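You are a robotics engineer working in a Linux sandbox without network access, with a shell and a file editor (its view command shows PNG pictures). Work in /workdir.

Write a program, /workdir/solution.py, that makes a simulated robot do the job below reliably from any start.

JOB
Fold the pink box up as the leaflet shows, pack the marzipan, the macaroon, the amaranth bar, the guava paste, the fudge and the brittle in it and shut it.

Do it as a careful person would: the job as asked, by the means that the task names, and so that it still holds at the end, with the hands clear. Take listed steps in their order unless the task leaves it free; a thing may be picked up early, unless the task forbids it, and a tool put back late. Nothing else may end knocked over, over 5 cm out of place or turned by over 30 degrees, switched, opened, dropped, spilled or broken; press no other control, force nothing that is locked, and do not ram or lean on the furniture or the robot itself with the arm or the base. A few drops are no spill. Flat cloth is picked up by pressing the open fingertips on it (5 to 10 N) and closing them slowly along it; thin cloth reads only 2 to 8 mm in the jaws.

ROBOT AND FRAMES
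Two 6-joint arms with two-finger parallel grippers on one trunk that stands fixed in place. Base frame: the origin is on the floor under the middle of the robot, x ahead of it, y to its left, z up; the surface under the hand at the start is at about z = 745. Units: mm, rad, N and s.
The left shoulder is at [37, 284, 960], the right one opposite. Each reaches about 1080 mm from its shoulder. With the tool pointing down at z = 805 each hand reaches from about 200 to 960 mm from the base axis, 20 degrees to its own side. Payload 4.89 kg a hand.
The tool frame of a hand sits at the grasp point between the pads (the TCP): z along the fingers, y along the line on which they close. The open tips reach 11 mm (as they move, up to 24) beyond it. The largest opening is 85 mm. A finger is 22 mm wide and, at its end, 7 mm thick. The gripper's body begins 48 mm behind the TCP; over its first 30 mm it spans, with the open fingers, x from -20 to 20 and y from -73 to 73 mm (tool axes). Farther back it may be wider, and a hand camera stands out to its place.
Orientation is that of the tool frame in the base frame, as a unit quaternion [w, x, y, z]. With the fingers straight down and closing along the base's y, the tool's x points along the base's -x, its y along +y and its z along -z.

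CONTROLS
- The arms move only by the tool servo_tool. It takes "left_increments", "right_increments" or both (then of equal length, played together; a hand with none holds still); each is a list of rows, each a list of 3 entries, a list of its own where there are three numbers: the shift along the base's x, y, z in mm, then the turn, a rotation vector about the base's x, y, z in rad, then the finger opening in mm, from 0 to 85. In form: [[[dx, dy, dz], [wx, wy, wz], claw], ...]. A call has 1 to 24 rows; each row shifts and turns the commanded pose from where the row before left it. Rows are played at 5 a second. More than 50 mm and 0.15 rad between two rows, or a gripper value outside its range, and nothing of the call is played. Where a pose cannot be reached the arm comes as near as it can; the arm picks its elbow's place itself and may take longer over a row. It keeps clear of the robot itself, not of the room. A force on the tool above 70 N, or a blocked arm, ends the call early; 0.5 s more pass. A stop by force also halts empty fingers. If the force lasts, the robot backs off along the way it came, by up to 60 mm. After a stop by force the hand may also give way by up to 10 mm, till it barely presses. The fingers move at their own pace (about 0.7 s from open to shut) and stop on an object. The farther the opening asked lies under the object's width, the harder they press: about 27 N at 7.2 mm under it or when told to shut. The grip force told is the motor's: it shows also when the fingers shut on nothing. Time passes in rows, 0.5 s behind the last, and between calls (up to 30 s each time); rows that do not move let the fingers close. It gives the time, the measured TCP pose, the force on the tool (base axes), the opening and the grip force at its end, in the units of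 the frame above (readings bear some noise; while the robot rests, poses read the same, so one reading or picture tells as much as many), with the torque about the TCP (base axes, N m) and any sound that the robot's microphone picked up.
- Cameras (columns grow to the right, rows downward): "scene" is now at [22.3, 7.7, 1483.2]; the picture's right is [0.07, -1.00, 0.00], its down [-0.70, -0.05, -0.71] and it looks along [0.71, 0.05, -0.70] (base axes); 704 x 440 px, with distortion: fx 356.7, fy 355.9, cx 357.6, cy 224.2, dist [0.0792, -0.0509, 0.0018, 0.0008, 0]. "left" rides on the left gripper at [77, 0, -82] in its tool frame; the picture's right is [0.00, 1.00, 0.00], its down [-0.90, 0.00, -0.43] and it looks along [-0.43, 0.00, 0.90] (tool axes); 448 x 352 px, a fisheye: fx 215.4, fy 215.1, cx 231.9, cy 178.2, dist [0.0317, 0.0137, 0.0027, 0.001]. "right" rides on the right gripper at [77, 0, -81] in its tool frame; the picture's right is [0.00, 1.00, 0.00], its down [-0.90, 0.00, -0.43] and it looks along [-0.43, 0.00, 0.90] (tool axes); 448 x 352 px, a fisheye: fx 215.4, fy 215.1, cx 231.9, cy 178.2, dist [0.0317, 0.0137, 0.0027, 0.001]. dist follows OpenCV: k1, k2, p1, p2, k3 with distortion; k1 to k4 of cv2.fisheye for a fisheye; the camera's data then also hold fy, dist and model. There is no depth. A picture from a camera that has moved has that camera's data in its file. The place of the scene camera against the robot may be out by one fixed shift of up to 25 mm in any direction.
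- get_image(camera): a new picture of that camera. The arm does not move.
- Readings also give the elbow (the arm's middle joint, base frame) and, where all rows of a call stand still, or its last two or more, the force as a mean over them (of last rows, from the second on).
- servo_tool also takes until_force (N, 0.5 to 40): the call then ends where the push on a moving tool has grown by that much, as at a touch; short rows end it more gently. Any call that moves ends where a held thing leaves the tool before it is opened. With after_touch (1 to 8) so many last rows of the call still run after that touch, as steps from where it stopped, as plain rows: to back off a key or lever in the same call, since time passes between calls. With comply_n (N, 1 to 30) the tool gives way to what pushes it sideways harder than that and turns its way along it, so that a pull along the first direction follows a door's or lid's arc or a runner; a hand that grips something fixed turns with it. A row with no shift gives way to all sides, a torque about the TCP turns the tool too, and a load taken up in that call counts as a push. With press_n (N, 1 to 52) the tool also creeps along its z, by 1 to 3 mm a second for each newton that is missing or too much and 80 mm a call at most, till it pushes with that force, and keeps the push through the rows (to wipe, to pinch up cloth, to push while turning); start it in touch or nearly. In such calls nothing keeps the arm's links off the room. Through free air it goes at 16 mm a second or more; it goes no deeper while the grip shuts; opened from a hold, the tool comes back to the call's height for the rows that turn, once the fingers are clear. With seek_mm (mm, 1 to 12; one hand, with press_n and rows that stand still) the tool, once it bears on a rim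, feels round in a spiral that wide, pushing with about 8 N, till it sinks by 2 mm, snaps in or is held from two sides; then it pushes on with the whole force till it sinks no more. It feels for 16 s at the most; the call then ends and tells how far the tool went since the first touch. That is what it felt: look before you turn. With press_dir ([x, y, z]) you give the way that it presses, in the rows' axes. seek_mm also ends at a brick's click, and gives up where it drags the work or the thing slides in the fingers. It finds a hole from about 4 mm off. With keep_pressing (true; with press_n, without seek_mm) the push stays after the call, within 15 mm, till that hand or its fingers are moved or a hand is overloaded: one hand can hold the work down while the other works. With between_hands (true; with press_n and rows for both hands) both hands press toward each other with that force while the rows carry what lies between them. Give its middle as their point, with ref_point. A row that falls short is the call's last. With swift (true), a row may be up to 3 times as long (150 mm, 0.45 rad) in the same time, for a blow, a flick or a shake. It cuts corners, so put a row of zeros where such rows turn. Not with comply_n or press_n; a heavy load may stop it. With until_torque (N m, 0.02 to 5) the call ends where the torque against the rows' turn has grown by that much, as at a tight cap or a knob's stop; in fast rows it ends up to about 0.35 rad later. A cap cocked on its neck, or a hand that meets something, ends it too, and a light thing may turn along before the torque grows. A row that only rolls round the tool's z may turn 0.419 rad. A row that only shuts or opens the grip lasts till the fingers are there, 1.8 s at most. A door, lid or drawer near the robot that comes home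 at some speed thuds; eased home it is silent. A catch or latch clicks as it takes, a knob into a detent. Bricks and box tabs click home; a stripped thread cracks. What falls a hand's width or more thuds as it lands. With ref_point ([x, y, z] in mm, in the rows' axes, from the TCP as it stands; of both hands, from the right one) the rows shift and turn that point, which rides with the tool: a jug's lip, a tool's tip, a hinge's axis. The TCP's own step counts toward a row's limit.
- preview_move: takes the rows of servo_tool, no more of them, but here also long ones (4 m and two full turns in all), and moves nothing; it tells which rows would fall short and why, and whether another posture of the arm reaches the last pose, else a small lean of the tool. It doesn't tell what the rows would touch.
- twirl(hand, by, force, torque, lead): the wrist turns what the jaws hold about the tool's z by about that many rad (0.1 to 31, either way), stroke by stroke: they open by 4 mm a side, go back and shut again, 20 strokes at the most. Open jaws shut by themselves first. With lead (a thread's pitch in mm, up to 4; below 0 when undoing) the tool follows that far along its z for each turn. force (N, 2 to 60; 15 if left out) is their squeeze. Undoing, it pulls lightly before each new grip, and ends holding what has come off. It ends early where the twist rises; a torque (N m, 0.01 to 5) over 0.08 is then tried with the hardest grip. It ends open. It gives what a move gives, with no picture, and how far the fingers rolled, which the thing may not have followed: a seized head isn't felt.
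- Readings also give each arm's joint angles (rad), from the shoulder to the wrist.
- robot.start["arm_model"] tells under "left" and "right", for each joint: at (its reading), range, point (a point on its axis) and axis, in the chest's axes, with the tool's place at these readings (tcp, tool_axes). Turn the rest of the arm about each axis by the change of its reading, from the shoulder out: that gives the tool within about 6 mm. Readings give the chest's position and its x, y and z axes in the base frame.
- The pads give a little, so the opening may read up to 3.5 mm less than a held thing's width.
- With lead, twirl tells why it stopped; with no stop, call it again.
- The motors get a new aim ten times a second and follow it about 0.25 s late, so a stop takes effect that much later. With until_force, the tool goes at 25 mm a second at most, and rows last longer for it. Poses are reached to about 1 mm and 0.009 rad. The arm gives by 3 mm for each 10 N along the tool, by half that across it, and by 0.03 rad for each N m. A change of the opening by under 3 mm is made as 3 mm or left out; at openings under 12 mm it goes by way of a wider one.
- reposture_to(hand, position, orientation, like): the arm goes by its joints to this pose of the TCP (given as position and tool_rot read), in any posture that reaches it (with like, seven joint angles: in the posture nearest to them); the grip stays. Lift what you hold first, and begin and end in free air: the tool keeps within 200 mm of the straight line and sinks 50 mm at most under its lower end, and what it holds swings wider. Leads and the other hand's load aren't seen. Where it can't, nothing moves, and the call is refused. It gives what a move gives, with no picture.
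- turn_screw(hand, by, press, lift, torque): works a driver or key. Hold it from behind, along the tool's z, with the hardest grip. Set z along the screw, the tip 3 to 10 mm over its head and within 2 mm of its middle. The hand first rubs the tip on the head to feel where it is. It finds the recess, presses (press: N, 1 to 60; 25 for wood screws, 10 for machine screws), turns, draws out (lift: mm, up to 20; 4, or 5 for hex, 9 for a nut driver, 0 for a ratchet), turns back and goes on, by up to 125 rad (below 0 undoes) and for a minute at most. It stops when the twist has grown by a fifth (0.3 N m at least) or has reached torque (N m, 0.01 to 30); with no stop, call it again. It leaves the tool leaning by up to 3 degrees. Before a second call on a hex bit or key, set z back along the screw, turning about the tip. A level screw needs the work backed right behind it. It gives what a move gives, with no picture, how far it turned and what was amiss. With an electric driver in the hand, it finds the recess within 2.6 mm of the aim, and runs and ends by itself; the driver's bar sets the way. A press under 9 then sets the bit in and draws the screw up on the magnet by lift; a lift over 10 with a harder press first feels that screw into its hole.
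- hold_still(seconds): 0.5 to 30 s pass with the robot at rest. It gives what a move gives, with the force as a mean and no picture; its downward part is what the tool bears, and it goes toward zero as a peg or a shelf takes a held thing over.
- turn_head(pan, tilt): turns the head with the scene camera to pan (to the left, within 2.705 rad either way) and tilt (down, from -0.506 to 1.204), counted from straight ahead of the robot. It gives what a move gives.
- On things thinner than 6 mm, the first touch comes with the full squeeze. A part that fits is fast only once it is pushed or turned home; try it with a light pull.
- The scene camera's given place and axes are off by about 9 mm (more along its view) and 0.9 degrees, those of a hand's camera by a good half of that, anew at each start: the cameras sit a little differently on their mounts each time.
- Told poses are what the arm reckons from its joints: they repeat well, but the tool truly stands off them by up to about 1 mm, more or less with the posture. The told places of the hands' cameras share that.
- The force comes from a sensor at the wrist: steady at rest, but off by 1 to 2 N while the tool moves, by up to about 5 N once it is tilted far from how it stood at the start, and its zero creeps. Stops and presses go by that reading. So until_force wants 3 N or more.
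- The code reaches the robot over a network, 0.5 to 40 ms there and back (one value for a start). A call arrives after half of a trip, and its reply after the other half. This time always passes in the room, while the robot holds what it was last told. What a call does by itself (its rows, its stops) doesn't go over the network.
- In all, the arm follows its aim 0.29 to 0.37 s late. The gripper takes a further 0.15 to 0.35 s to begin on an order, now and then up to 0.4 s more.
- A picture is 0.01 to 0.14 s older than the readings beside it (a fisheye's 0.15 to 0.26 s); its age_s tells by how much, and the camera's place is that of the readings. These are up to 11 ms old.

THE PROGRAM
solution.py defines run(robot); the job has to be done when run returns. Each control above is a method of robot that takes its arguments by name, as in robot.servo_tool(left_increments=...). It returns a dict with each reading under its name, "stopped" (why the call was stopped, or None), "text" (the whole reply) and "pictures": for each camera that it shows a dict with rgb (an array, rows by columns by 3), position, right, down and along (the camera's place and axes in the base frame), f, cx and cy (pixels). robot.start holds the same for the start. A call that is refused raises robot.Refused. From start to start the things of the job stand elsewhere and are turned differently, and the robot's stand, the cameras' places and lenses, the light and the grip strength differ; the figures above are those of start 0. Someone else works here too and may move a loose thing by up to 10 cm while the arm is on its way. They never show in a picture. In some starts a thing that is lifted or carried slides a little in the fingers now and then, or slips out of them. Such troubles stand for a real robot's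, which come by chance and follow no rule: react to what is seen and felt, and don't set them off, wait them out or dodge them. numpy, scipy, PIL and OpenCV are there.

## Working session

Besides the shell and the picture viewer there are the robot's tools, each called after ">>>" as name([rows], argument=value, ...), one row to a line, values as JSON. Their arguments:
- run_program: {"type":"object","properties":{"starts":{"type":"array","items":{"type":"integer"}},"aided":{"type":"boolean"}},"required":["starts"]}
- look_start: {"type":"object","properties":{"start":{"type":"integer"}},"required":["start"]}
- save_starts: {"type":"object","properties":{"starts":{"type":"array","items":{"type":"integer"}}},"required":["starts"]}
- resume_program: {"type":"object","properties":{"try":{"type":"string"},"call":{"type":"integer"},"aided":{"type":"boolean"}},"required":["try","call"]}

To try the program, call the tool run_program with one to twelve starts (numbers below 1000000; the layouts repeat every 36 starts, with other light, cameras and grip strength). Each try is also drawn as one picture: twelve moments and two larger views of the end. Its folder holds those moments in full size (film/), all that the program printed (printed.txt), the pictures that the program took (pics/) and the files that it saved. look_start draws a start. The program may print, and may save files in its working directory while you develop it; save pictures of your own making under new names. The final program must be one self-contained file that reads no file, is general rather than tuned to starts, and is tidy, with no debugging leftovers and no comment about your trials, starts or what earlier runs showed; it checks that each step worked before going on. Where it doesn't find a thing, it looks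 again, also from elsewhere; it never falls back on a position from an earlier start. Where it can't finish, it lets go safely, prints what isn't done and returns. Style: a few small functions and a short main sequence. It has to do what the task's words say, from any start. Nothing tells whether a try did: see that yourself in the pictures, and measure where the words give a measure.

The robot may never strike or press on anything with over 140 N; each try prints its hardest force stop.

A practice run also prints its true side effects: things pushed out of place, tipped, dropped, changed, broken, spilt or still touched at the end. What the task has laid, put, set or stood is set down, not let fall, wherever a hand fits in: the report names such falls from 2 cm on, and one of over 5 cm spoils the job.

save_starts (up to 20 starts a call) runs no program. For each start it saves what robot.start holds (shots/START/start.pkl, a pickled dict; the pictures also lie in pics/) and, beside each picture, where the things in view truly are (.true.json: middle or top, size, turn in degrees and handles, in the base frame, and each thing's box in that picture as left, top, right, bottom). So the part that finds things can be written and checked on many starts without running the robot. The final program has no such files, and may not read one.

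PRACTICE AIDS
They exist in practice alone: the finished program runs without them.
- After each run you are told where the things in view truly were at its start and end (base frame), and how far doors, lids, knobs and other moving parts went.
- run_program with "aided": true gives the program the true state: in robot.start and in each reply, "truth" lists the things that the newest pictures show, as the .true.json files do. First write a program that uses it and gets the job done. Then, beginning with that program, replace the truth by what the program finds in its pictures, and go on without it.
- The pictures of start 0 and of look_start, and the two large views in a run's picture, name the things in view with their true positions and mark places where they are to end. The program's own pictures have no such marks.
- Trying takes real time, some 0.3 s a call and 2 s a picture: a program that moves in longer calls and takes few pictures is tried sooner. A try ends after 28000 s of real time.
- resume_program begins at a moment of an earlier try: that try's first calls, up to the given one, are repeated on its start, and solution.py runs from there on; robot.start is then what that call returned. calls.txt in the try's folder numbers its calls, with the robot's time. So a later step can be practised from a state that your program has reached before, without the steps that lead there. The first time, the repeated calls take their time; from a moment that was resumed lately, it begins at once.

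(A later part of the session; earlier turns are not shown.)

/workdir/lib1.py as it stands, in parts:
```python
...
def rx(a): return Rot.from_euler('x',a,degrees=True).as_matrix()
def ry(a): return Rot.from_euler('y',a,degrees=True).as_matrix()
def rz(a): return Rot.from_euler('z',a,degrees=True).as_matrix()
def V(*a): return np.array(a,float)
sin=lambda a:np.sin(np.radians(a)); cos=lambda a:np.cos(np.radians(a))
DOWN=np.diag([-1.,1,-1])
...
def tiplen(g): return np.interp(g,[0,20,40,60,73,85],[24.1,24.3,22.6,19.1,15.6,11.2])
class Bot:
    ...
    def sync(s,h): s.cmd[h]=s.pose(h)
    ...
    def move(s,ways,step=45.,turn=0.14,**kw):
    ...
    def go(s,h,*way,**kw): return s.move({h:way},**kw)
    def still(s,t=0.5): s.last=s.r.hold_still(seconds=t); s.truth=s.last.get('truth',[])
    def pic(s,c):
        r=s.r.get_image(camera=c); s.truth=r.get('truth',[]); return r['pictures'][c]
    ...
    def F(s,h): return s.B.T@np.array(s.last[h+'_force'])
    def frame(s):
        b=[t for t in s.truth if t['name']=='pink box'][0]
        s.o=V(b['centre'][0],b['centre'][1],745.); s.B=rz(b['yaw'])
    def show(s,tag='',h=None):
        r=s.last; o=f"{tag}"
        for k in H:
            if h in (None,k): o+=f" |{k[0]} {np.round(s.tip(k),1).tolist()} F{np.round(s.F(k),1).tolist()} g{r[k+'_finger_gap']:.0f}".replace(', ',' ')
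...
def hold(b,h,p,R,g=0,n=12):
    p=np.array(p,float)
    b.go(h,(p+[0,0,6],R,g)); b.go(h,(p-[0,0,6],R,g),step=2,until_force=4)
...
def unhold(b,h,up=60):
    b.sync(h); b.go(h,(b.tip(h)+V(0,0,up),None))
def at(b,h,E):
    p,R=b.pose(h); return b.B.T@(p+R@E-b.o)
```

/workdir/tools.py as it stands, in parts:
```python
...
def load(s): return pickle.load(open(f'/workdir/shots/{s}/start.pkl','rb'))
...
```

View /workdir/view/a.png

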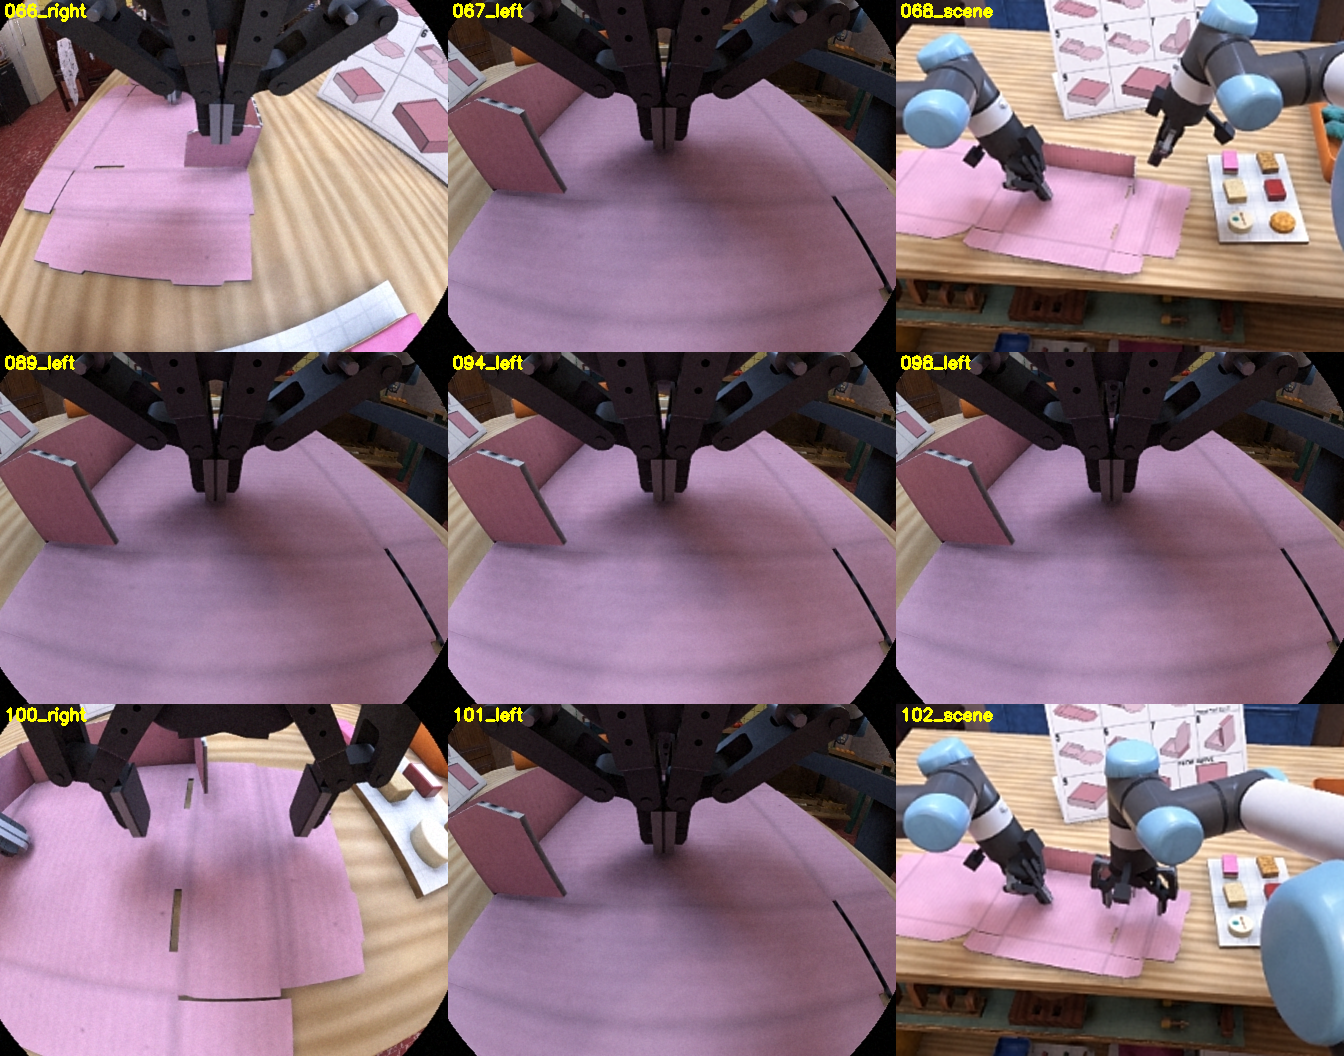

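```bash
cd /workdir && ls && cat lib1.py && cat steps.py && cat exp.py
```

```text
L
exp.py
geo.py
lib0.py
lib1.py
pics
runs
shots
solution.py
start0
steps.py
tools.py
v.py
view
import numpy as np, cv2
from scipy.spatial.transform import Rotation as Rot
def quat2R(q): return Rot.from_quat([q[1],q[2],q[3],q[0]]).as_matrix()
def R2quat(R):
    x,y,z,w=Rot.from_matrix(R).as_quat(); return [w,x,y,z]
def rx(a): return Rot.from_euler('x',a,degrees=True).as_matrix()
def ry(a): return Rot.from_euler('y',a,degrees=True).as_matrix()
def rz(a): return Rot.from_euler('z',a,degrees=True).as_matrix()
def V(*a): return np.array(a,float)
sin=lambda a:np.sin(np.radians(a)); cos=lambda a:np.cos(np.radians(a))
DOWN=np.diag([-1.,1,-1])
H=('left','right')
_log=open('log.txt','w')
def print(*a): _log.write(' '.join(map(str,a))+'\n'); _log.flush()
def tiplen(g): return np.interp(g,[0,20,40,60,73,85],[24.1,24.3,22.6,19.1,15.6,11.2])
class Bot:
    def __init__(s,robot):
        s.r=robot; s.n=0; s.last=robot.start; s.claw={h:min(85.,max(0,robot.start[h+'_finger_gap'])) for h in H}
        s.cmd={h:s.pose(h) for h in H}; s.o=V(0,0,0); s.B=np.eye(3); s.truth=robot.start.get('truth',[])
    def pose(s,h): return np.array(s.last[h+'_position'],float),quat2R(s.last[h+'_tool_rot'])
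    def sync(s,h): s.cmd[h]=s.pose(h)
    def rows(s,h,way,step,turn):
        p,R=s.cmd[h]; c=s.claw[h]; out=[]
        for w in way:
            R2=s.B@w[1] if w[1] is not None else R
            c=w[2] if len(w)>2 and w[2] is not None else c
            pt=w[3] if len(w)>3 else V(0,0,tiplen(c))
            p2=s.o+s.B@np.array(w[0],float)-R2@pt if w[0] is not None else p
            rv=Rot.from_matrix(R2@R.T).as_rotvec()
            n=max(1,int(np.ceil(max(np.linalg.norm(p2-p)/step,np.linalg.norm(rv)/turn))))
            for k in range(1,n+1): out.append((p+(p2-p)*k/n,Rot.from_rotvec(rv*k/n).as_matrix()@R,c))
            p,R=p2,R2
        return out
    def move(s,ways,step=45.,turn=0.14,**kw):
        P={h:s.rows(h,w,step,turn) for h,w in ways.items()}
        n=max(len(v) for v in P.values())
        for h in P: P[h]+=[P[h][-1]]*(n-len(P[h]))
        for i in range(0,n,24):
            a={}
            for h in P:
                p,R=s.cmd[h]; rows=[]
                for p2,R2,c in P[h][i:i+24]:
                    rows.append([(p2-p).tolist(),Rot.from_matrix(R2@R.T).as_rotvec().tolist(),float(c)]); p,R=p2,R2
                a[h+'_increments']=rows; s.cmd[h]=(p,R); s.claw[h]=c
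            s.last=s.r.servo_tool(**a,**kw); s.truth=s.last.get('truth',[])
            if s.last['stopped']:
                if 'as was asked' not in s.last['stopped']: print('STOPPED',s.last['stopped'])
                for h in P: s.sync(h)
                break
            extra=[l for l in s.last['text'].split('\n') if not l.startswith(('t:','left','right','chest','head'))]
            if extra: print('   NOTE',extra)
        return s.last
    def go(s,h,*way,**kw): return s.move({h:way},**kw)
    def still(s,t=0.5): s.last=s.r.hold_still(seconds=t); s.truth=s.last.get('truth',[])
    def pic(s,c):
        r=s.r.get_image(camera=c); s.truth=r.get('truth',[]); return r['pictures'][c]
    def tip(s,h):
        p,R=s.pose(h); return s.B.T@(p+R[:,2]*tiplen(s.last[h+'_finger_gap'])-s.o)
    def F(s,h): return s.B.T@np.array(s.last[h+'_force'])
    def frame(s):
        b=[t for t in s.truth if t['name']=='pink box'][0]
        s.o=V(b['centre'][0],b['centre'][1],745.); s.B=rz(b['yaw'])
    def show(s,tag='',h=None):
        r=s.last; o=f"{tag}"
        for k in H:
            if h in (None,k): o+=f" |{k[0]} {np.round(s.tip(k),1).tolist()} F{np.round(s.F(k),1).tolist()} g{r[k+'_finger_gap']:.0f}".replace(', ',' ')
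        print(f"[{r['t']}]",o,angles(s.truth))
def angles(T):
    o=''
    for t in T:
        if t['name']=='pink box': o+=f"box {t['centre'][0]:.0f} {t['centre'][1]:.0f} y{t['yaw']:.0f} "+(f"z{t['centre'][2]} t{t['tilt']} " if t['tilt'] else '')
    for t in sorted(T,key=lambda t:t['name']):
        if 'now' in t and abs(t['now'])>0.5: o+=f"{''.join(w[0] for w in t['name'].split()[2:]) if t['name']!='pink box lid' else 'lid'}={t['now']:.0f} "
    return o
def hold(b,h,p,R,g=0,n=12):
    p=np.array(p,float)
    b.go(h,(p+[0,0,6],R,g)); b.go(h,(p-[0,0,6],R,g),step=2,until_force=4)
    b.go(h,*[(None,None)]*5,press_n=n,press_dir=[0,0,-1],keep_pressing=True)
def unhold(b,h,up=60):
    b.sync(h); b.go(h,(b.tip(h)+V(0,0,up),None))
def at(b,h,E):
    p,R=b.pose(h); return b.B.T@(p+R@E-b.o)
W=[(None,None)]*2
UP=V(0,0,1); EX=V(1,0,0); EY=V(0,1,0)
def pad(g,s): return V(0,s*g/2,tiplen(g))
def pressing(b,h,way,n,d,step=2.0,**kw):
    return b.go(h,*way,step=step,press_n=n,press_dir=(b.B@np.array(d,float)).tolist(),**kw)
def lift_edge(b,h,hinge,d,r,R,g,E,n,top,rise=2.0,parts=2):
    p=hinge-d*(r+7)
    b.go(h,(p+UP*30,R,g,E),(p+UP*6,R,g,E)); b.go(h,(p-UP*4,R,g,E),step=2,until_force=4)
    p[2]=at(b,h,E)[2]
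    b.go(h,(p+d*5,R,g,E),step=3)
    pressing(b,h,[(None,None)]*10,n,d); b.show('edge '+str(at(b,h,E).round(1)),h)
    p0=p+d*5
    angs=np.linspace(0,top,int(np.radians(top)*r/rise)+1)[1:]
    for part in np.array_split(angs,parts):
        pressing(b,h,[(p0+d*r*(1-cos(a))+UP*r*sin(a),R,g,E) for a in part],n,d,step=10); b.show('lifted '+str(at(b,h,E).round(1)),h)
    b.sync(h)
def side(b,s,Y=30,over=148,wait=20):
    R=ry(5*s)@rz(-90)@DOWN; g=60; E=pad(g,s); d=-s*EX; hinge=V(s*91.5,Y,0)
    b.go('left',(hinge-d*55+UP*80,R,g,E))
    lift_edge(b,'left',hinge,d,47.8,R,g,E,15,42)
    b.go('left',(hinge-d*45+UP*38,R,g,E),(hinge-d*58+UP*35,R,g,E),step=10)
    g=30; E=pad(g,s)
    b.go('left',(hinge-d*58+UP*35,R,g,E),*W,(hinge-d*56+UP*3,R,g,E),step=10); b.show('released','left')
    way=[(hinge-d*(47.8*cos(a)+1.5*sin(a))+UP*(47.8*sin(a)-10),R,g,E) for a in np.arange(16,83,6.)]
    P=lambda a:(hinge-d*(39*cos(a)+1.5*sin(a))+UP*(1.5+39*sin(a)-1.5*cos(a)),R,g,E)
    b.go('left',*way,*[P(a) for a in np.linspace(88,over,10)],*W); b.show('over','left')
    b.still(wait); b.show('held','left')
    b.go('left',*[P(a) for a in np.linspace(over,80,8)],(hinge-d*22+UP*40,R,g,E),(hinge-d*22+UP*85,R,g,E),step=15); b.show('free','left')
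def ear(b,h,sx,sy,R,phi=84,over=155,r=44,hgt=24):
    u=V(sx*cos(phi),0,sin(phi)); n=V(sx*sin(phi),0,-cos(phi)); c=V(sx*91.5,sy*93.2,1.5)+u*hgt
    def P(a):
        e=sy*cos(a)*EY-sin(a)*n; m=cos(a)*n+sy*sin(a)*EY
        off=1.5+11*abs(m@R[:,0])+9*abs(m@R[:,1])
        return (c+e*r+m*off,R,0)
    p=P(-25)[0]
    b.go(h,(p+UP*60,R,0),(p,R,0))
    b.go(h,*[P(a) for a in np.linspace(-15,over,21)],*W); b.show('ear over',h)
    p=P(55)[0]
    b.go(h,*[P(a) for a in np.linspace(over,55,7)],(p+UP*60,R,0)); b.show('ear free',h)
def chain(f1,f2,f3,r,off=1.5):
    """point on the inner wall's outer face, and its outward normal"""
    d=lambda a:V(0,-cos(a),sin(a)); n=lambda a:V(0,-sin(a),-cos(a))
    return V(0,-96.6,1.5)+d(f1)*50.2+d(f1+f2)*6.6+d(f1+f2+f3)*r+n(f1+f2+f3)*off
def front_up(b):
    R=rx(5)@DOWN; g=60; E=pad(g,-1); hinge=V(0,-96.6,0)
    b.go('right',(hinge-EY*110+UP*90,R,g,E))
    lift_edge(b,'right',hinge,EY,103,R,g,E,7,40,rise=3.5,parts=4)
    p=at(b,'right',E)
    b.go('right',(p-EY*10+UP*5,R,g,E),(V(0,-215,p[2]),R,g,E),(V(0,-212,4),R,g,E),step=12); b.show('released','right')
    way=[(chain(a,4,4,46)-UP*14,R,g,E) for a in np.arange(8,86,5.)]
    b.go('right',*way,*W); b.show('up','right')
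    b.go('right',*way[::-2][:6],(V(0,-215,60),R,g,E)); b.show('back','right')
def front_roll(b):
    R=DOWN; g=85
    back=V(0,g/2+7,tiplen(g)); E=pad(g,1)
    b.go('right',(V(0,-215,110),R,g,back),(V(0,-200,45),R,g,back))
    b.go('right',*[(chain(a,4,4,46)-UP*14,R,g,back) for a in np.arange(40,86,5.)],*W); b.show('up','right')
    for t in range(15,181,15):
        Et=back+(E-back)*np.clip((t-60)/60,0,1)
        b.go('right',(chain(90,t/2,t/2,36),R,g,Et),*W,step=5); b.show(f'roll {t}','right')
        if t in (45,90,135): b.pic('left')
        if t==150: break
def run(robot):
    b=Bot(robot); b.frame()
    RH=rx(35)@rz(90)@DOWN
    b.move({'left':[([0,120,150],rz(-90)@DOWN,40)],'right':[([0,-150,200],RH,0),([0,-10,50],RH,0)]})
    hold(b,'right',[0,-10,9],RH,0,35); b.show('hold')
    side(b,-1); b.frame()
    side(b,1); b.frame()
    ear(b,'left',-1,1,rz(-90)@DOWN); ear(b,'left',1,1,rz(-90)@DOWN)
    RL=rx(-25)@rz(-90)@DOWN
    b.go('left',([0,60,110],RL,0))
    unhold(b,'right',90); b.go('right',([0,-130,110],rx(22)@rz(90)@DOWN,0))
    b.go('left',([0,45,40],RL,0)); hold(b,'left',[0,45,8],RL,0,25); b.frame()
    ear(b,'right',-1,-1,rx(22)@rz(90)@DOWN); ear(b,'right',1,-1,rx(22)@rz(90)@DOWN)
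    b.pic('right'); b.pic('left'); b.pic('scene'); b.show('ears')
    front_up(b)
    front_roll(b)
    b.pic('right'); b.pic('left'); b.pic('scene'); b.show('end')
```

```bash
cd /workdir && cat tools.py geo.py v.py L; ls runs 2>/dev/null; ls shots/0 shots/0/pics
```

```text
import numpy as np, pickle, json, cv2
from PIL import Image, ImageDraw
def load(s): return pickle.load(open(f'/workdir/shots/{s}/start.pkl','rb'))
def truth(s,c='scene'): return json.load(open(f'/workdir/shots/{s}/pics/000_{c}.true.json'))['things']
def sheet(ims,cols,path,labels=None):
    h=max(i.shape[0] for i in ims); w=max(i.shape[1] for i in ims)
    rows=(len(ims)+cols-1)//cols
    out=np.zeros((rows*h,cols*w,3),np.uint8)
    for k,i in enumerate(ims):
        r,c=divmod(k,cols); out[r*h:r*h+i.shape[0],c*w:c*w+i.shape[1]]=i
        if labels: cv2.putText(out,str(labels[k]),(c*w+4,r*h+16),cv2.FONT_HERSHEY_SIMPLEX,0.55,(255,255,0),2)
    Image.fromarray(out).save(path)
def up(i,k): return cv2.resize(i,None,fx=k,fy=k,interpolation=cv2.INTER_CUBIC)
def rays(p,uv):
    uv=np.asarray(uv,float).reshape(-1,1,2)
    K=np.array([[p['f'],0,p['cx']],[0,p['fy'],p['cy']],[0,0,1.]])
    d=np.array(p['dist'],float)
    n=(cv2.fisheye.undistortPoints(uv,K,d) if p['model']=='fisheye' else cv2.undistortPoints(uv,K,d)).reshape(-1,2)
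    R=np.array([p['right'],p['down'],p['along']])
    return np.c_[n,np.ones(len(n))]@R
def onplane(p,uv,z):
    r=rays(p,uv); o=np.array(p['position'])
    return o+r*((z-o[2])/r[:,2])[:,None]
def project(p,X):
    X=np.asarray(X,float); sh=X.shape[:-1]
    R=np.array([p['right'],p['down'],p['along']])
    c=(X.reshape(-1,3)-np.array(p['position']))@R.T
    d=p['dist']
    if p['model']=='fisheye':
        r=np.hypot(c[:,0],c[:,1])+1e-9; th=np.arctan2(r,c[:,2]); t2=th*th
        td=th*(1+t2*(d[0]+t2*(d[1]+t2*(d[2]+t2*d[3]))))
        x,y=c[:,0]/r*td,c[:,1]/r*td
    else:
        z=np.maximum(c[:,2],1e-3)
        a,b=c[:,0]/z,c[:,1]/z; r2=np.minimum(a*a+b*b,2.5)
        k=1+r2*(d[0]+r2*(d[1]+r2*d[4]))
        x=a*k+2*d[2]*a*b+d[3]*(r2+2*a*a); y=b*k+d[2]*(r2+2*b*b)+2*d[3]*a*b
    return np.c_[p['f']*x+p['cx'],p['fy']*y+p['cy']].reshape(*sh,2)
def ortho(p,o,ex,ey,w,h,s=1.0):
    """picture of plane o + u ex + v ey, s px per mm"""
    u,v=np.meshgrid(np.arange(int(w*s))/s,np.arange(int(h*s))/s)
    X=np.array(o)+u[...,None]*np.array(ex)+v[...,None]*np.array(ey)
    uv=project(p,X).astype(np.float32)
    return cv2.remap(p['rgb'],uv[...,0],uv[...,1],cv2.INTER_CUBIC)
def loadpic(path):
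    p=json.load(open(path.replace('.png','.json'))); p['rgb']=np.array(Image.open(path).convert('RGB')); return p
from tools import *
import math
acc={}; S={}
for s in range(36):
    t={}
    for c in ['scene','left','right']:
        for x in truth(s,c): t[x['name']]=x
    b=t['pink box']; c0=np.array(b['centre'][:2])
    # refine yaw from far parts
    y=math.radians(b['yaw'])
    R=np.array([[math.cos(y),math.sin(y)],[-math.sin(y),math.cos(y)]])
    for n,x in t.items():
        if n.startswith('pink box '):
            for k in ('centre','pivot','handles','top'):
                if k in x:
                    v=np.array(x[k]).reshape(-1,3)[0]
                    acc.setdefault((n,k),[]).append(R@(v[:2]-c0))
    sw=['marzipan','macaroon','amaranth bar','guava paste','fudge','brittle']
    P=np.array([t[n]['centre'][:2] for n in sw])
    d=np.linalg.norm(P-[60,-420],axis=1); dl=np.linalg.norm(P-[60,420],axis=1)
    a=P[4]+P[5]-P[0]-P[1]; yb=math.degrees(math.atan2(a[1],a[0]))
    e=a/np.linalg.norm(a); Rb=np.array([e,[-e[1],e[0]]])
    print(s,c0,b['yaw'],'board',P.mean(0).round(),round(yb),'dmax',d.max().round(),'ymax',P[:,1].max(),[(round(t[n]['yaw']-yb+45)%90-45) for n in sw],((P-P.mean(0))@Rb.T).round().tolist() if s<3 else '', t.get('sweets board',{}).get('centre'),[t[n]['size'] for n in sw] if s<3 else '')
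for k,v in acc.items(): print(k,np.mean(v,0).round(1),np.std(v,0).round(1),len(v))
import sys,glob
from tools import *
# usage: v.py run [pattern] [scale] [cols] [start:stop]
d=sorted(glob.glob(f'/workdir/runs/{sys.argv[1]}*'))[0]
pat=sys.argv[2] if len(sys.argv)>2 else ''
k=float(sys.argv[3]) if len(sys.argv)>3 else 1
cols=int(sys.argv[4]) if len(sys.argv)>4 else 3
f=[x for x in sorted(glob.glob(d+'/pics/*.png'),key=lambda x:int(x.split('/')[-1].split('_')[0])) if pat in x.split('/')[-1] and '/000_' not in x]
if len(sys.argv)>5: f=eval('f['+sys.argv[5]+']')
ims=[]
for x in f:
    i=np.array(Image.open(x).convert('RGB'))
    if 'scene' in x: i=up(i[100:320,200:480],1.6)
    else: i=i[::-1,::-1].copy()
    ims.append(up(i,k))
sheet(ims,cols,'/workdir/view/a.png',[x.split('/')[-1][:-4] for x in f])
#!/bin/bash
# L [run] : print log of the newest (or given) run
d=$(ls -d /workdir/runs/${1}* | sort -V | tail -1); f=$(find $d -name log.txt | head -1); cat $f; tail -5 $d/printed.txt
003_start3
004_start0
005_start0
006_start0
007_start0
008_start0
009_start0
010_start0
011_start0
012_start0
013_start0
014_start0
shots/0:
pics
start.pkl

shots/0/pics:
000_left.json
000_left.png
000_left.true.json
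000_right.json
000_right.png
000_right.true.json
000_scene.json
000_scene.png
000_scene.true.json
```

View /workdir/start0/pics/000_scene.png

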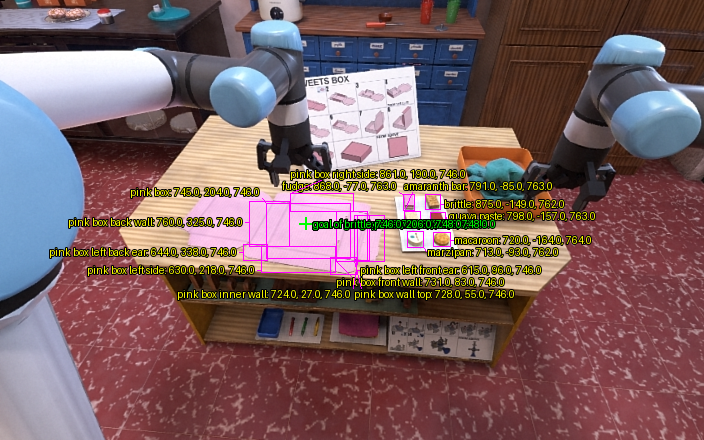

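```bash
cd /workdir && ./L; ls runs/014_start0 runs/014_start0/*/; cat runs/014_start0/calls.txt | cut -c1-150 | tail -40; python3 -c "
import json
for t in json.load(open('shots/0/pics/000_scene.true.json'))['things']: print(t)"
```

```text
[8.5] hold |l [-0.8 120.0 150.7] F[-0.2 -0.3 -0.5] g40 |r [-0.2 -9.8 8.9] F[-6.6 -4.3 34.2] g0 box 746 204 y-7 
[17.8] edge [-136.1   31.    -0.6] |l [-106.3 30.9 2.4] F[-13.8 4.1 2.1] g63 box 748 204 y-7 
[20.3] lifted [-132.6   31.    15.5] |l [-102.7 31.0 18.5] F[-12.9 4.3 -2.0] g63 box 749 204 y-7 ls=19 
[22.6] lifted [-117.7   30.    31.2] |l [-87.9 30.0 34.0] F[-1.1 0.9 -0.2] g60 box 749 204 y-7 ls=8 
[26.5] released |l [-132.4 30.4 5.0] F[-0.1 0.6 0.1] g30 box 749 204 y-7 ls=8 
[32.0] over |l [-43.8 30.0 25.1] F[-0.8 -0.3 -0.4] g30 box 749 204 y-7 ls=8 
[52.5] held |l [-43.8 30.0 25.1] F[-0.6 -0.3 -0.5] g30 box 749 204 y-7 ls=8 
[55.6] free |l [-98.6 29.4 86.7] F[-0.6 -0.1 -1.3] g30 box 749 204 y-7 ls=8 
[64.7] edge [1.389e+02 3.080e+01 1.000e-01] |l [109.0 30.8 3.1] F[13.9 -0.0 -0.2] g63 box 749 204 y-7 ls=8 rs=1 
[67.2] lifted [135.   30.9  17.2] |l [105.1 31.0 20.1] F[12.5 1.0 -1.9] g62 box 749 204 y-7 ls=8 rs=21 
[69.5] lifted [114.8  30.2  31.2] |l [84.9 30.2 33.9] F[0.8 0.4 -0.5] g60 box 749 204 y-7 ls=8 rs=7 
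[73.5] released |l [132.7 30.1 3.9] F[0.9 0.4 0.5] g30 box 749 204 y-7 ls=8 rs=7 
[79.0] over |l [45.8 30.1 29.2] F[3.7 0.3 7.3] g31 box 748 204 y-7 ls=8 rbe=-5 rfe=-5 rs=138 
[99.5] held |l [45.5 30.3 28.8] F[3.1 0.6 7.0] g31 box 748 205 y-7 ls=8 rbe=-8 rfe=-8 rs=138 
[102.6] free |l [98.6 30.1 86.4] F[0.2 0.0 -0.4] g30 box 748 205 y-7 ls=8 rbe=-1 rfe=-1 rs=82 
[110.2] ear over |l [-63.4 59.6 29.0] F[0.7 0.3 -1.2] g0 box 748 205 y-7 ls=8 rfe=-1 rs=82 
[112.7] ear free |l [-67.8 131.2 87.9] F[0.3 0.8 -1.2] g0 box 748 205 y-7 ls=8 rfe=-1 rs=82 
[120.3] ear over |l [62.4 59.4 28.5] F[-0.3 -0.3 -0.1] g0 box 748 205 y-7 ls=8 rbe=151 rfe=-1 rs=78 
[122.8] ear free |l [66.2 131.1 87.6] F[0.3 0.4 -1.5] g0 box 748 205 y-7 ls=8 rbe=79 rfe=-1 rs=77 
[141.5] ear over |r [-66.3 -59.8 8.7] F[1.5 1.3 0.4] g0 box 749 204 y-7 ls=6 rbe=79 rs=77 
[144.1] ear free |r [-69.3 -131.6 68.2] F[1.1 1.6 0.3] g0 box 749 204 y-7 ls=6 rbe=79 rs=77 
[151.5] ear over |r [60.5 -60.2 9.7] F[0.4 1.5 0.8] g0 box 748 205 y-8 ls=6 rbe=79 rfe=151 rs=79 
[154.0] ear free |r [64.6 -132.4 68.4] F[0.8 1.9 0.1] g0 box 748 205 y-8 ls=6 rbe=79 rfe=79 rs=79 
[154.0] ears |l [-0.6 47.2 6.2] F[-5.2 -1.4 24.0] g0 |r [64.6 -132.4 68.4] F[0.8 1.9 0.1] g0 box 748 205 y-8 ls=6 rbe=79 rfe=79 rs=79 
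[163.6] edge [   0.5 -199.2    0. ] |r [0.3 -169.4 3.5] F[0.2 -6.5 7.9] g62 box 748 205 y-8 rbe=79 rfe=79 rs=79 
[165.3] lifted [   0.4 -198.2   12.7] |r [0.2 -168.4 16.2] F[2.7 -5.3 -0.1] g62 box 748 205 y-8 fw=4 iw=3 ls=6 rbe=79 rfe=79 rs=79 wt=3 
[167.1] lifted [   0.4 -193.8   30.6] |r [0.2 -164.1 34.1] F[2.0 -4.2 -0.1] g62 box 749 205 y-8 fw=10 iw=7 ls=6 rbe=79 rfe=79 rs=79 wt=8 
[168.8] lifted [-1.000e-01 -1.857e+02  4.690e+01] |r [-0.4 -155.9 50.2] F[0.4 0.7 -0.1] g60 box 749 205 y-8 ls=6 rbe=79 rfe=79 rs=79 
[170.5] lifted [ 1.000e-01 -1.646e+02  6.240e+01] |r [-0.1 -134.8 65.7] F[0.6 0.1 0.2] g60 box 749 205 y-8 ls=6 rbe=79 rfe=79 rs=79 
[173.2] released |r [-0.2 -182.5 7.1] F[0.6 0.6 0.2] g60 box 749 205 y-8 ls=6 rbe=79 rfe=79 rs=79 
[177.5] up |r [-0.3 -74.3 92.4] F[0.1 0.5 -0.3] g60 box 749 205 y-8 ls=6 rbe=79 rfe=79 rs=79 
[179.6] back |r [-0.5 -185.0 62.5] F[-0.3 1.2 0.0] g60 box 749 205 y-8 ls=6 rbe=79 rfe=79 rs=79 
[184.2] up |r [-0.3 -149.9 90.1] F[-0.3 -0.1 0.2] g85 box 749 205 y-8 ls=6 rbe=79 rfe=79 rs=79 
[185.9] roll 15 |r [-0.3 -138.2 93.7] F[-0.4 -0.2 0.0] g85 box 749 205 y-8 ls=6 rbe=79 rfe=79 rs=79 
[187.6] roll 30 |r [0.3 -128.5 89.9] F[-0.3 0.1 -0.1] g85 box 749 205 y-8 ls=6 rbe=79 rfe=79 rs=79 
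[189.3] roll 45 |r [-0.1 -119.5 84.3] F[0.2 0.0 0.3] g85 box 749 205 y-8 ls=6 rbe=79 rfe=79 rs=79 
[191.0] roll 60 |r [-0.2 -112.4 76.7] F[-0.2 -0.2 -0.2] g85 box 749 205 y-8 ls=6 rbe=79 rfe=79 rs=79 
[192.7] roll 75 |r [-0.1 -106.5 67.6] F[-0.2 -0.1 0.3] g85 box 749 205 y-8 ls=6 rbe=79 rfe=79 rs=79 
[194.4] roll 90 |r [0.5 -102.1 57.5] F[-0.1 0.5 0.5] g85 box 749 205 y-8 ls=6 rbe=79 rfe=79 rs=79 
[196.2] roll 105 |r [-0.0 -100.9 47.7] F[-0.1 -0.0 0.1] g85 box 749 205 y-8 rbe=79 rfe=79 rs=79 
[197.7] roll 120 |r [0.7 -101.9 38.6] F[-0.3 0.2 0.6] g85 box 749 205 y-8 rbe=79 rfe=79 rs=79 
[199.2] roll 135 |r [0.4 -107.0 30.1] F[-0.2 0.5 0.0] g85 box 749 205 y-8 rbe=79 rfe=79 rs=79 
[200.7] roll 150 |r [0.0 -113.6 23.2] F[0.0 0.6 0.0] g85 box 749 205 y-8 rbe=79 rfe=79 rs=79 
[200.7] end |l [0.7 47.5 6.4] F[-3.8 -0.2 24.2] g0 |r [0.0 -113.6 23.2] F[0.0 0.6 0.0] g85 box 749 205 y-8 rbe=79 rfe=79 rs=79 
runs/014_start0:
calls.txt
film
film.png
log.txt
pics
printed.txt
solution.py

runs/014_start0/film/:
00_0s.png
01_11s.png
02_32s.png
03_59s.png
04_71s.png
05_100s.png
06_120s.png
07_135s.png
08_154s.png
09_164s.png
10_194s.png
11_201s.png

runs/014_start0/pics/:
000_left.json
000_left.png
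000_right.json
000_right.png
000_scene.json
000_scene.png
066_right.json
066_right.png
067_left.json
067_left.png
068_scene.json
068_scene.png
089_left.json
089_left.png
094_left.json
094_left.png
098_left.json
098_left.png
100_right.json
100_right.png
101_left.json
101_left.png
102_scene.json
102_scene.png
41 133.6 s servo_tool
42 135.3 s servo_tool
43 141.5 s servo_tool
44 144.1 s servo_tool
45 146.2 s servo_tool
46 151.5 s servo_tool
47 154.0 s servo_tool
48 154.0 s get_image
49 154.0 s get_image
50 154.0 s get_image
51 157.1 s servo_tool
52 158.4 s servo_tool
53 159.6 s servo_tool
54 160.9 s servo_tool
55 163.6 s servo_tool
56 165.3 s servo_tool
57 167.1 s servo_tool
58 168.8 s servo_tool
59 170.5 s servo_tool
60 173.2 s servo_tool
61 177.5 s servo_tool
62 179.6 s servo_tool
63 181.1 s servo_tool
64 184.2 s servo_tool
65 185.9 s servo_tool
66 187.6 s servo_tool
67 189.3 s servo_tool
68 189.3 s get_image
69 191.0 s servo_tool
70 192.7 s servo_tool
71 194.4 s servo_tool
72 194.4 s get_image
73 196.2 s servo_tool
74 197.7 s servo_tool
75 199.2 s servo_tool
76 199.2 s get_image
77 200.7 s servo_tool
78 200.7 s get_image
79 200.7 s get_image
80 200.7 s get_image
{'name': 'pink box', 'centre': [745.0, 204.0, 746.0], 'size': [183.0, 193.0, 3.0], 'yaw': -7.0, 'tilt': 0, 'foot_top_z': [745.0, 748.0], 'box': [266, 203, 350, 258]}
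{'name': 'marzipan', 'centre': [713.0, -93.0, 762.0], 'size': [43.0, 43.0, 17.0], 'yaw': 10.0, 'tilt': 0, 'foot_top_z': [754.0, 771.0], 'box': [407, 231, 423, 247]}
{'name': 'pink box inside', 'top': [746.0, 206.0, 748.0], 'size': [156.0, 156.0], 'yaw': -7.0}
{'name': 'macaroon', 'centre': [720.0, -164.0, 764.0], 'size': [43.0, 43.0, 20.0], 'yaw': 3.0, 'tilt': 0, 'foot_top_z': [754.0, 774.0], 'box': [433, 232, 450, 246]}
{'name': 'amaranth bar', 'centre': [791.0, -85.0, 763.0], 'size': [50.0, 34.0, 18.0], 'yaw': 12.0, 'tilt': 0, 'foot_top_z': [754.0, 772.0], 'box': [404, 211, 420, 227]}
{'name': 'guava paste', 'centre': [798.0, -157.0, 763.0], 'size': [42.0, 32.0, 19.0], 'yaw': 10.0, 'tilt': 0, 'foot_top_z': [754.0, 773.0], 'box': [430, 212, 445, 226]}
{'name': 'fudge', 'centre': [868.0, -77.0, 763.0], 'size': [52.0, 28.0, 19.0], 'yaw': 3.0, 'tilt': 0, 'foot_top_z': [754.0, 773.0], 'box': [403, 194, 414, 210]}
{'name': 'brittle', 'centre': [875.0, -149.0, 762.0], 'size': [50.0, 32.0, 17.0], 'yaw': 12.0, 'tilt': 0, 'foot_top_z': [754.0, 771.0], 'box': [425, 194, 440, 209]}
{'name': 'pink box left side', 'centre': [630.0, 218.0, 746.0], 'moves': 'turns', 'axis': [0.12, 0.99, 0.0], 'pivot': [655.0, 215.0, 746.0], 'now': 0.0, 'shut_open': [90.0, 0.0], 'box': [261, 246, 335, 272]}
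{'name': 'pink box left front ear', 'centre': [615.0, 96.0, 746.0], 'handles': [[623.0, 72.0, 746.0]], 'moves': 'turns', 'axis': [-0.99, 0.12, 0.0], 'pivot': [618.0, 125.0, 746.0], 'now': -0.0, 'shut_open': [90.0, 0.0], 'box': [330, 257, 356, 274]}
{'name': 'pink box front wall', 'centre': [731.0, 83.0, 746.0], 'moves': 'turns', 'axis': [-0.99, 0.12, 0.0], 'pivot': [734.0, 108.0, 746.0], 'now': -0.0, 'shut_open': [90.0, 0.0], 'box': [336, 211, 367, 261]}
{'name': 'pink box left back ear', 'centre': [644.0, 338.0, 746.0], 'handles': [[657.0, 358.0, 746.0]], 'moves': 'turns', 'axis': [0.99, -0.12, 0.0], 'pivot': [640.0, 310.0, 746.0], 'now': 0.0, 'shut_open': [90.0, 0.0], 'box': [243, 244, 267, 260]}
{'name': 'pink box wall top', 'centre': [728.0, 55.0, 746.0], 'moves': 'turns', 'axis': [-0.99, 0.12, 0.0], 'pivot': [728.0, 58.0, 746.0], 'now': -0.0, 'shut_open': [90.0, 0.0], 'box': [354, 215, 369, 260]}
{'name': 'pink box inner wall', 'centre': [724.0, 27.0, 746.0], 'handles': [[722.0, 11.0, 746.0]], 'moves': 'turns', 'axis': [-0.99, 0.12, 0.0], 'pivot': [727.0, 52.0, 746.0], 'now': 0.0, 'shut_open': [90.0, 0.0], 'box': [357, 215, 384, 261]}
{'name': 'pink box back wall', 'centre': [760.0, 325.0, 746.0], 'moves': 'turns', 'axis': [0.99, -0.12, 0.0], 'pivot': [757.0, 300.0, 746.0], 'now': -0.0, 'shut_open': [90.0, 0.0], 'box': [249, 201, 289, 246]}
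{'name': 'pink box right side', 'centre': [861.0, 190.0, 746.0], 'moves': 'turns', 'axis': [-0.12, -0.99, 0.0], 'pivot': [836.0, 193.0, 746.0], 'now': 0.0, 'shut_open': [90.0, 0.0], 'box': [290, 193, 353, 211]}
```

```bash
cd /workdir && cat > steps.py <<'EOF'
W=[(None,None)]*2
UP=V(0,0,1); EX=V(1,0,0); EY=V(0,1,0)
def pad(g,s): return V(0,s*g/2,tiplen(g))
def pressing(b,h,way,n,d,step=2.0,**kw):
    return b.go(h,*way,step=step,press_n=n,press_dir=(b.B@np.array(d,float)).tolist(),**kw)
def lift_edge(b,h,hinge,d,r,R,g,E,n,top,spiral=1.0,rise=4.):
    """returns hinge corrected by touch"""
    p=hinge-d*(r+8)
    b.go(h,(p+UP*30,R,g,E),(p+UP*6,R,g,E)); b.go(h,(p-UP*4,R,g,E),step=2,until_force=4)
    p[2]=z0=at(b,h,E)[2]
    b.go(h,(p+d*5,R,g,E),step=3)
    pressing(b,h,[(None,None)]*10,n,d); b.show('edge '+str(at(b,h,E).round(1)),h)
    e=at(b,h,E); f=-b.F(h)@d
    hinge=hinge+d*((e-hinge)@d+r-0.12*f); hinge[2]=z0
    p0=p+d*5
    angs=np.linspace(0,top,int(np.radians(top)*r/rise)+1)[1:]
    b.go(h,*[(p0+d*(r-(r-spiral*a/top)*cos(a))+UP*(r-spiral*a/top)*sin(a),R,g,E) for a in angs],step=10); b.show('lifted '+str(at(b,h,E).round(1)),h)
    b.sync(h)
    return hinge
def side(b,s,Y=30,over=148,wait=20,n=16):
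    R=ry(5*s)@rz(-90)@DOWN; g=60; E=pad(g,s); d=-s*EX; hinge=V(s*91.5,Y,0)
    b.go('left',(hinge-d*55+UP*80,R,g,E))
    hinge=lift_edge(b,'left',hinge,d,47.8,R,g,E,n,48); print(hinge)
    b.go('left',(hinge-d*45+UP*42,R,g,E),(hinge-d*58+UP*35,R,g,E),step=10)
    g=30; E=pad(g,s)
    b.go('left',(hinge-d*58+UP*35,R,g,E),*W,(hinge-d*56+UP*2,R,g,E),step=10); b.show('released','left')
    way=[(hinge-d*(47.8*cos(a)+1.5*sin(a)-2.5)+UP*max(2,47.8*sin(a)-11),R,g,E) for a in np.arange(14,83,6.)]
    P=lambda a:(hinge-d*(39*cos(a)+1.5*sin(a))+UP*(1.5+39*sin(a)-1.5*cos(a)),R,g,E)
    b.go('left',*way,*[P(a) for a in np.linspace(88,over,10)],*W); b.show('over','left')
    b.still(wait); b.show('held','left')
    b.go('left',*[P(a) for a in np.linspace(over,80,8)],(hinge-d*22+UP*40,R,g,E),(hinge-d*22+UP*85,R,g,E),step=15); b.show('free','left')
def ear(b,h,sx,sy,R,phi=84,over=160,r=44,hgt=24,wait=0):
    u=V(sx*cos(phi),0,sin(phi)); n=V(sx*sin(phi),0,-cos(phi)); c=V(sx*91.5,sy*93.2,1.5)+u*hgt
    def P(a):
        e=sy*cos(a)*EY-sin(a)*n; m=cos(a)*n+sy*sin(a)*EY
        off=1.5+11*abs(m@R[:,0])+9*abs(m@R[:,1])
        return (c+e*r+m*off,R,0)
    p=P(-25)[0]
    b.go(h,(p+UP*60,R,0),(p,R,0))
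    b.go(h,*[P(a) for a in np.linspace(-15,over,21)],*W); b.show('ear over',h)
    if wait: b.still(wait)
    p=P(55)[0]
    b.go(h,*[P(a) for a in np.linspace(over,55,7)],(p+UP*60,R,0)); b.show('ear free',h)
def chain(f1,f2,f3,r,off=1.5):
    """point on the inner wall's outer face, and its outward normal"""
    d=lambda a:V(0,-cos(a),sin(a)); n=lambda a:V(0,-sin(a),-cos(a))
    return V(0,-96.6,1.5)+d(f1)*50.2+d(f1+f2)*6.6+d(f1+f2+f3)*r+n(f1+f2+f3)*off
def front_up(b):
    R=rx(5)@DOWN; g=60; E=pad(g,-1); hinge=V(0,-96.6,0)
    b.go('right',(hinge-EY*110+UP*90,R,g,E))
    hinge=lift_edge(b,'right',hinge,EY,103,R,g,E,12,45,spiral=2,rise=5); print(hinge)
    p=at(b,'right',E)
    b.go('right',(p-EY*10+UP*5,R,g,E),(V(0,-215,p[2]),R,g,E),(V(0,-212,4),R,g,E),step=12); b.show('released','right')
EOF
cat > exp.py <<'EOF'
def run(robot):
    b=Bot(robot); b.frame()
    RH=rx(35)@rz(90)@DOWN
    b.move({'left':[([0,120,150],rz(-90)@DOWN,40)],'right':[([0,-150,200],RH,0),([0,-10,50],RH,0)]})
    hold(b,'right',[0,-10,9],RH,0,35); b.show('hold')
    side(b,-1); b.frame()
    side(b,1); b.frame()
    ear(b,'left',-1,1,rz(-90)@DOWN); ear(b,'left',1,1,rz(-90)@DOWN)
    RL=rx(-25)@rz(-90)@DOWN
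    b.go('left',([0,60,110],RL,0))
    unhold(b,'right',90); b.go('right',([0,-130,110],rx(22)@rz(90)@DOWN,0))
    b.go('left',([0,45,40],RL,0)); hold(b,'left',[0,45,8],RL,0,30); b.frame()
    ear(b,'right',-1,-1,rx(22)@rz(90)@DOWN); ear(b,'right',1,-1,rx(22)@rz(90)@DOWN)
    b.show('ears')
    front_up(b)
    b.pic('left'); b.pic('scene'); b.show('end')
EOF
cat lib1.py steps.py exp.py > solution.py
```

```text
(no output)
```

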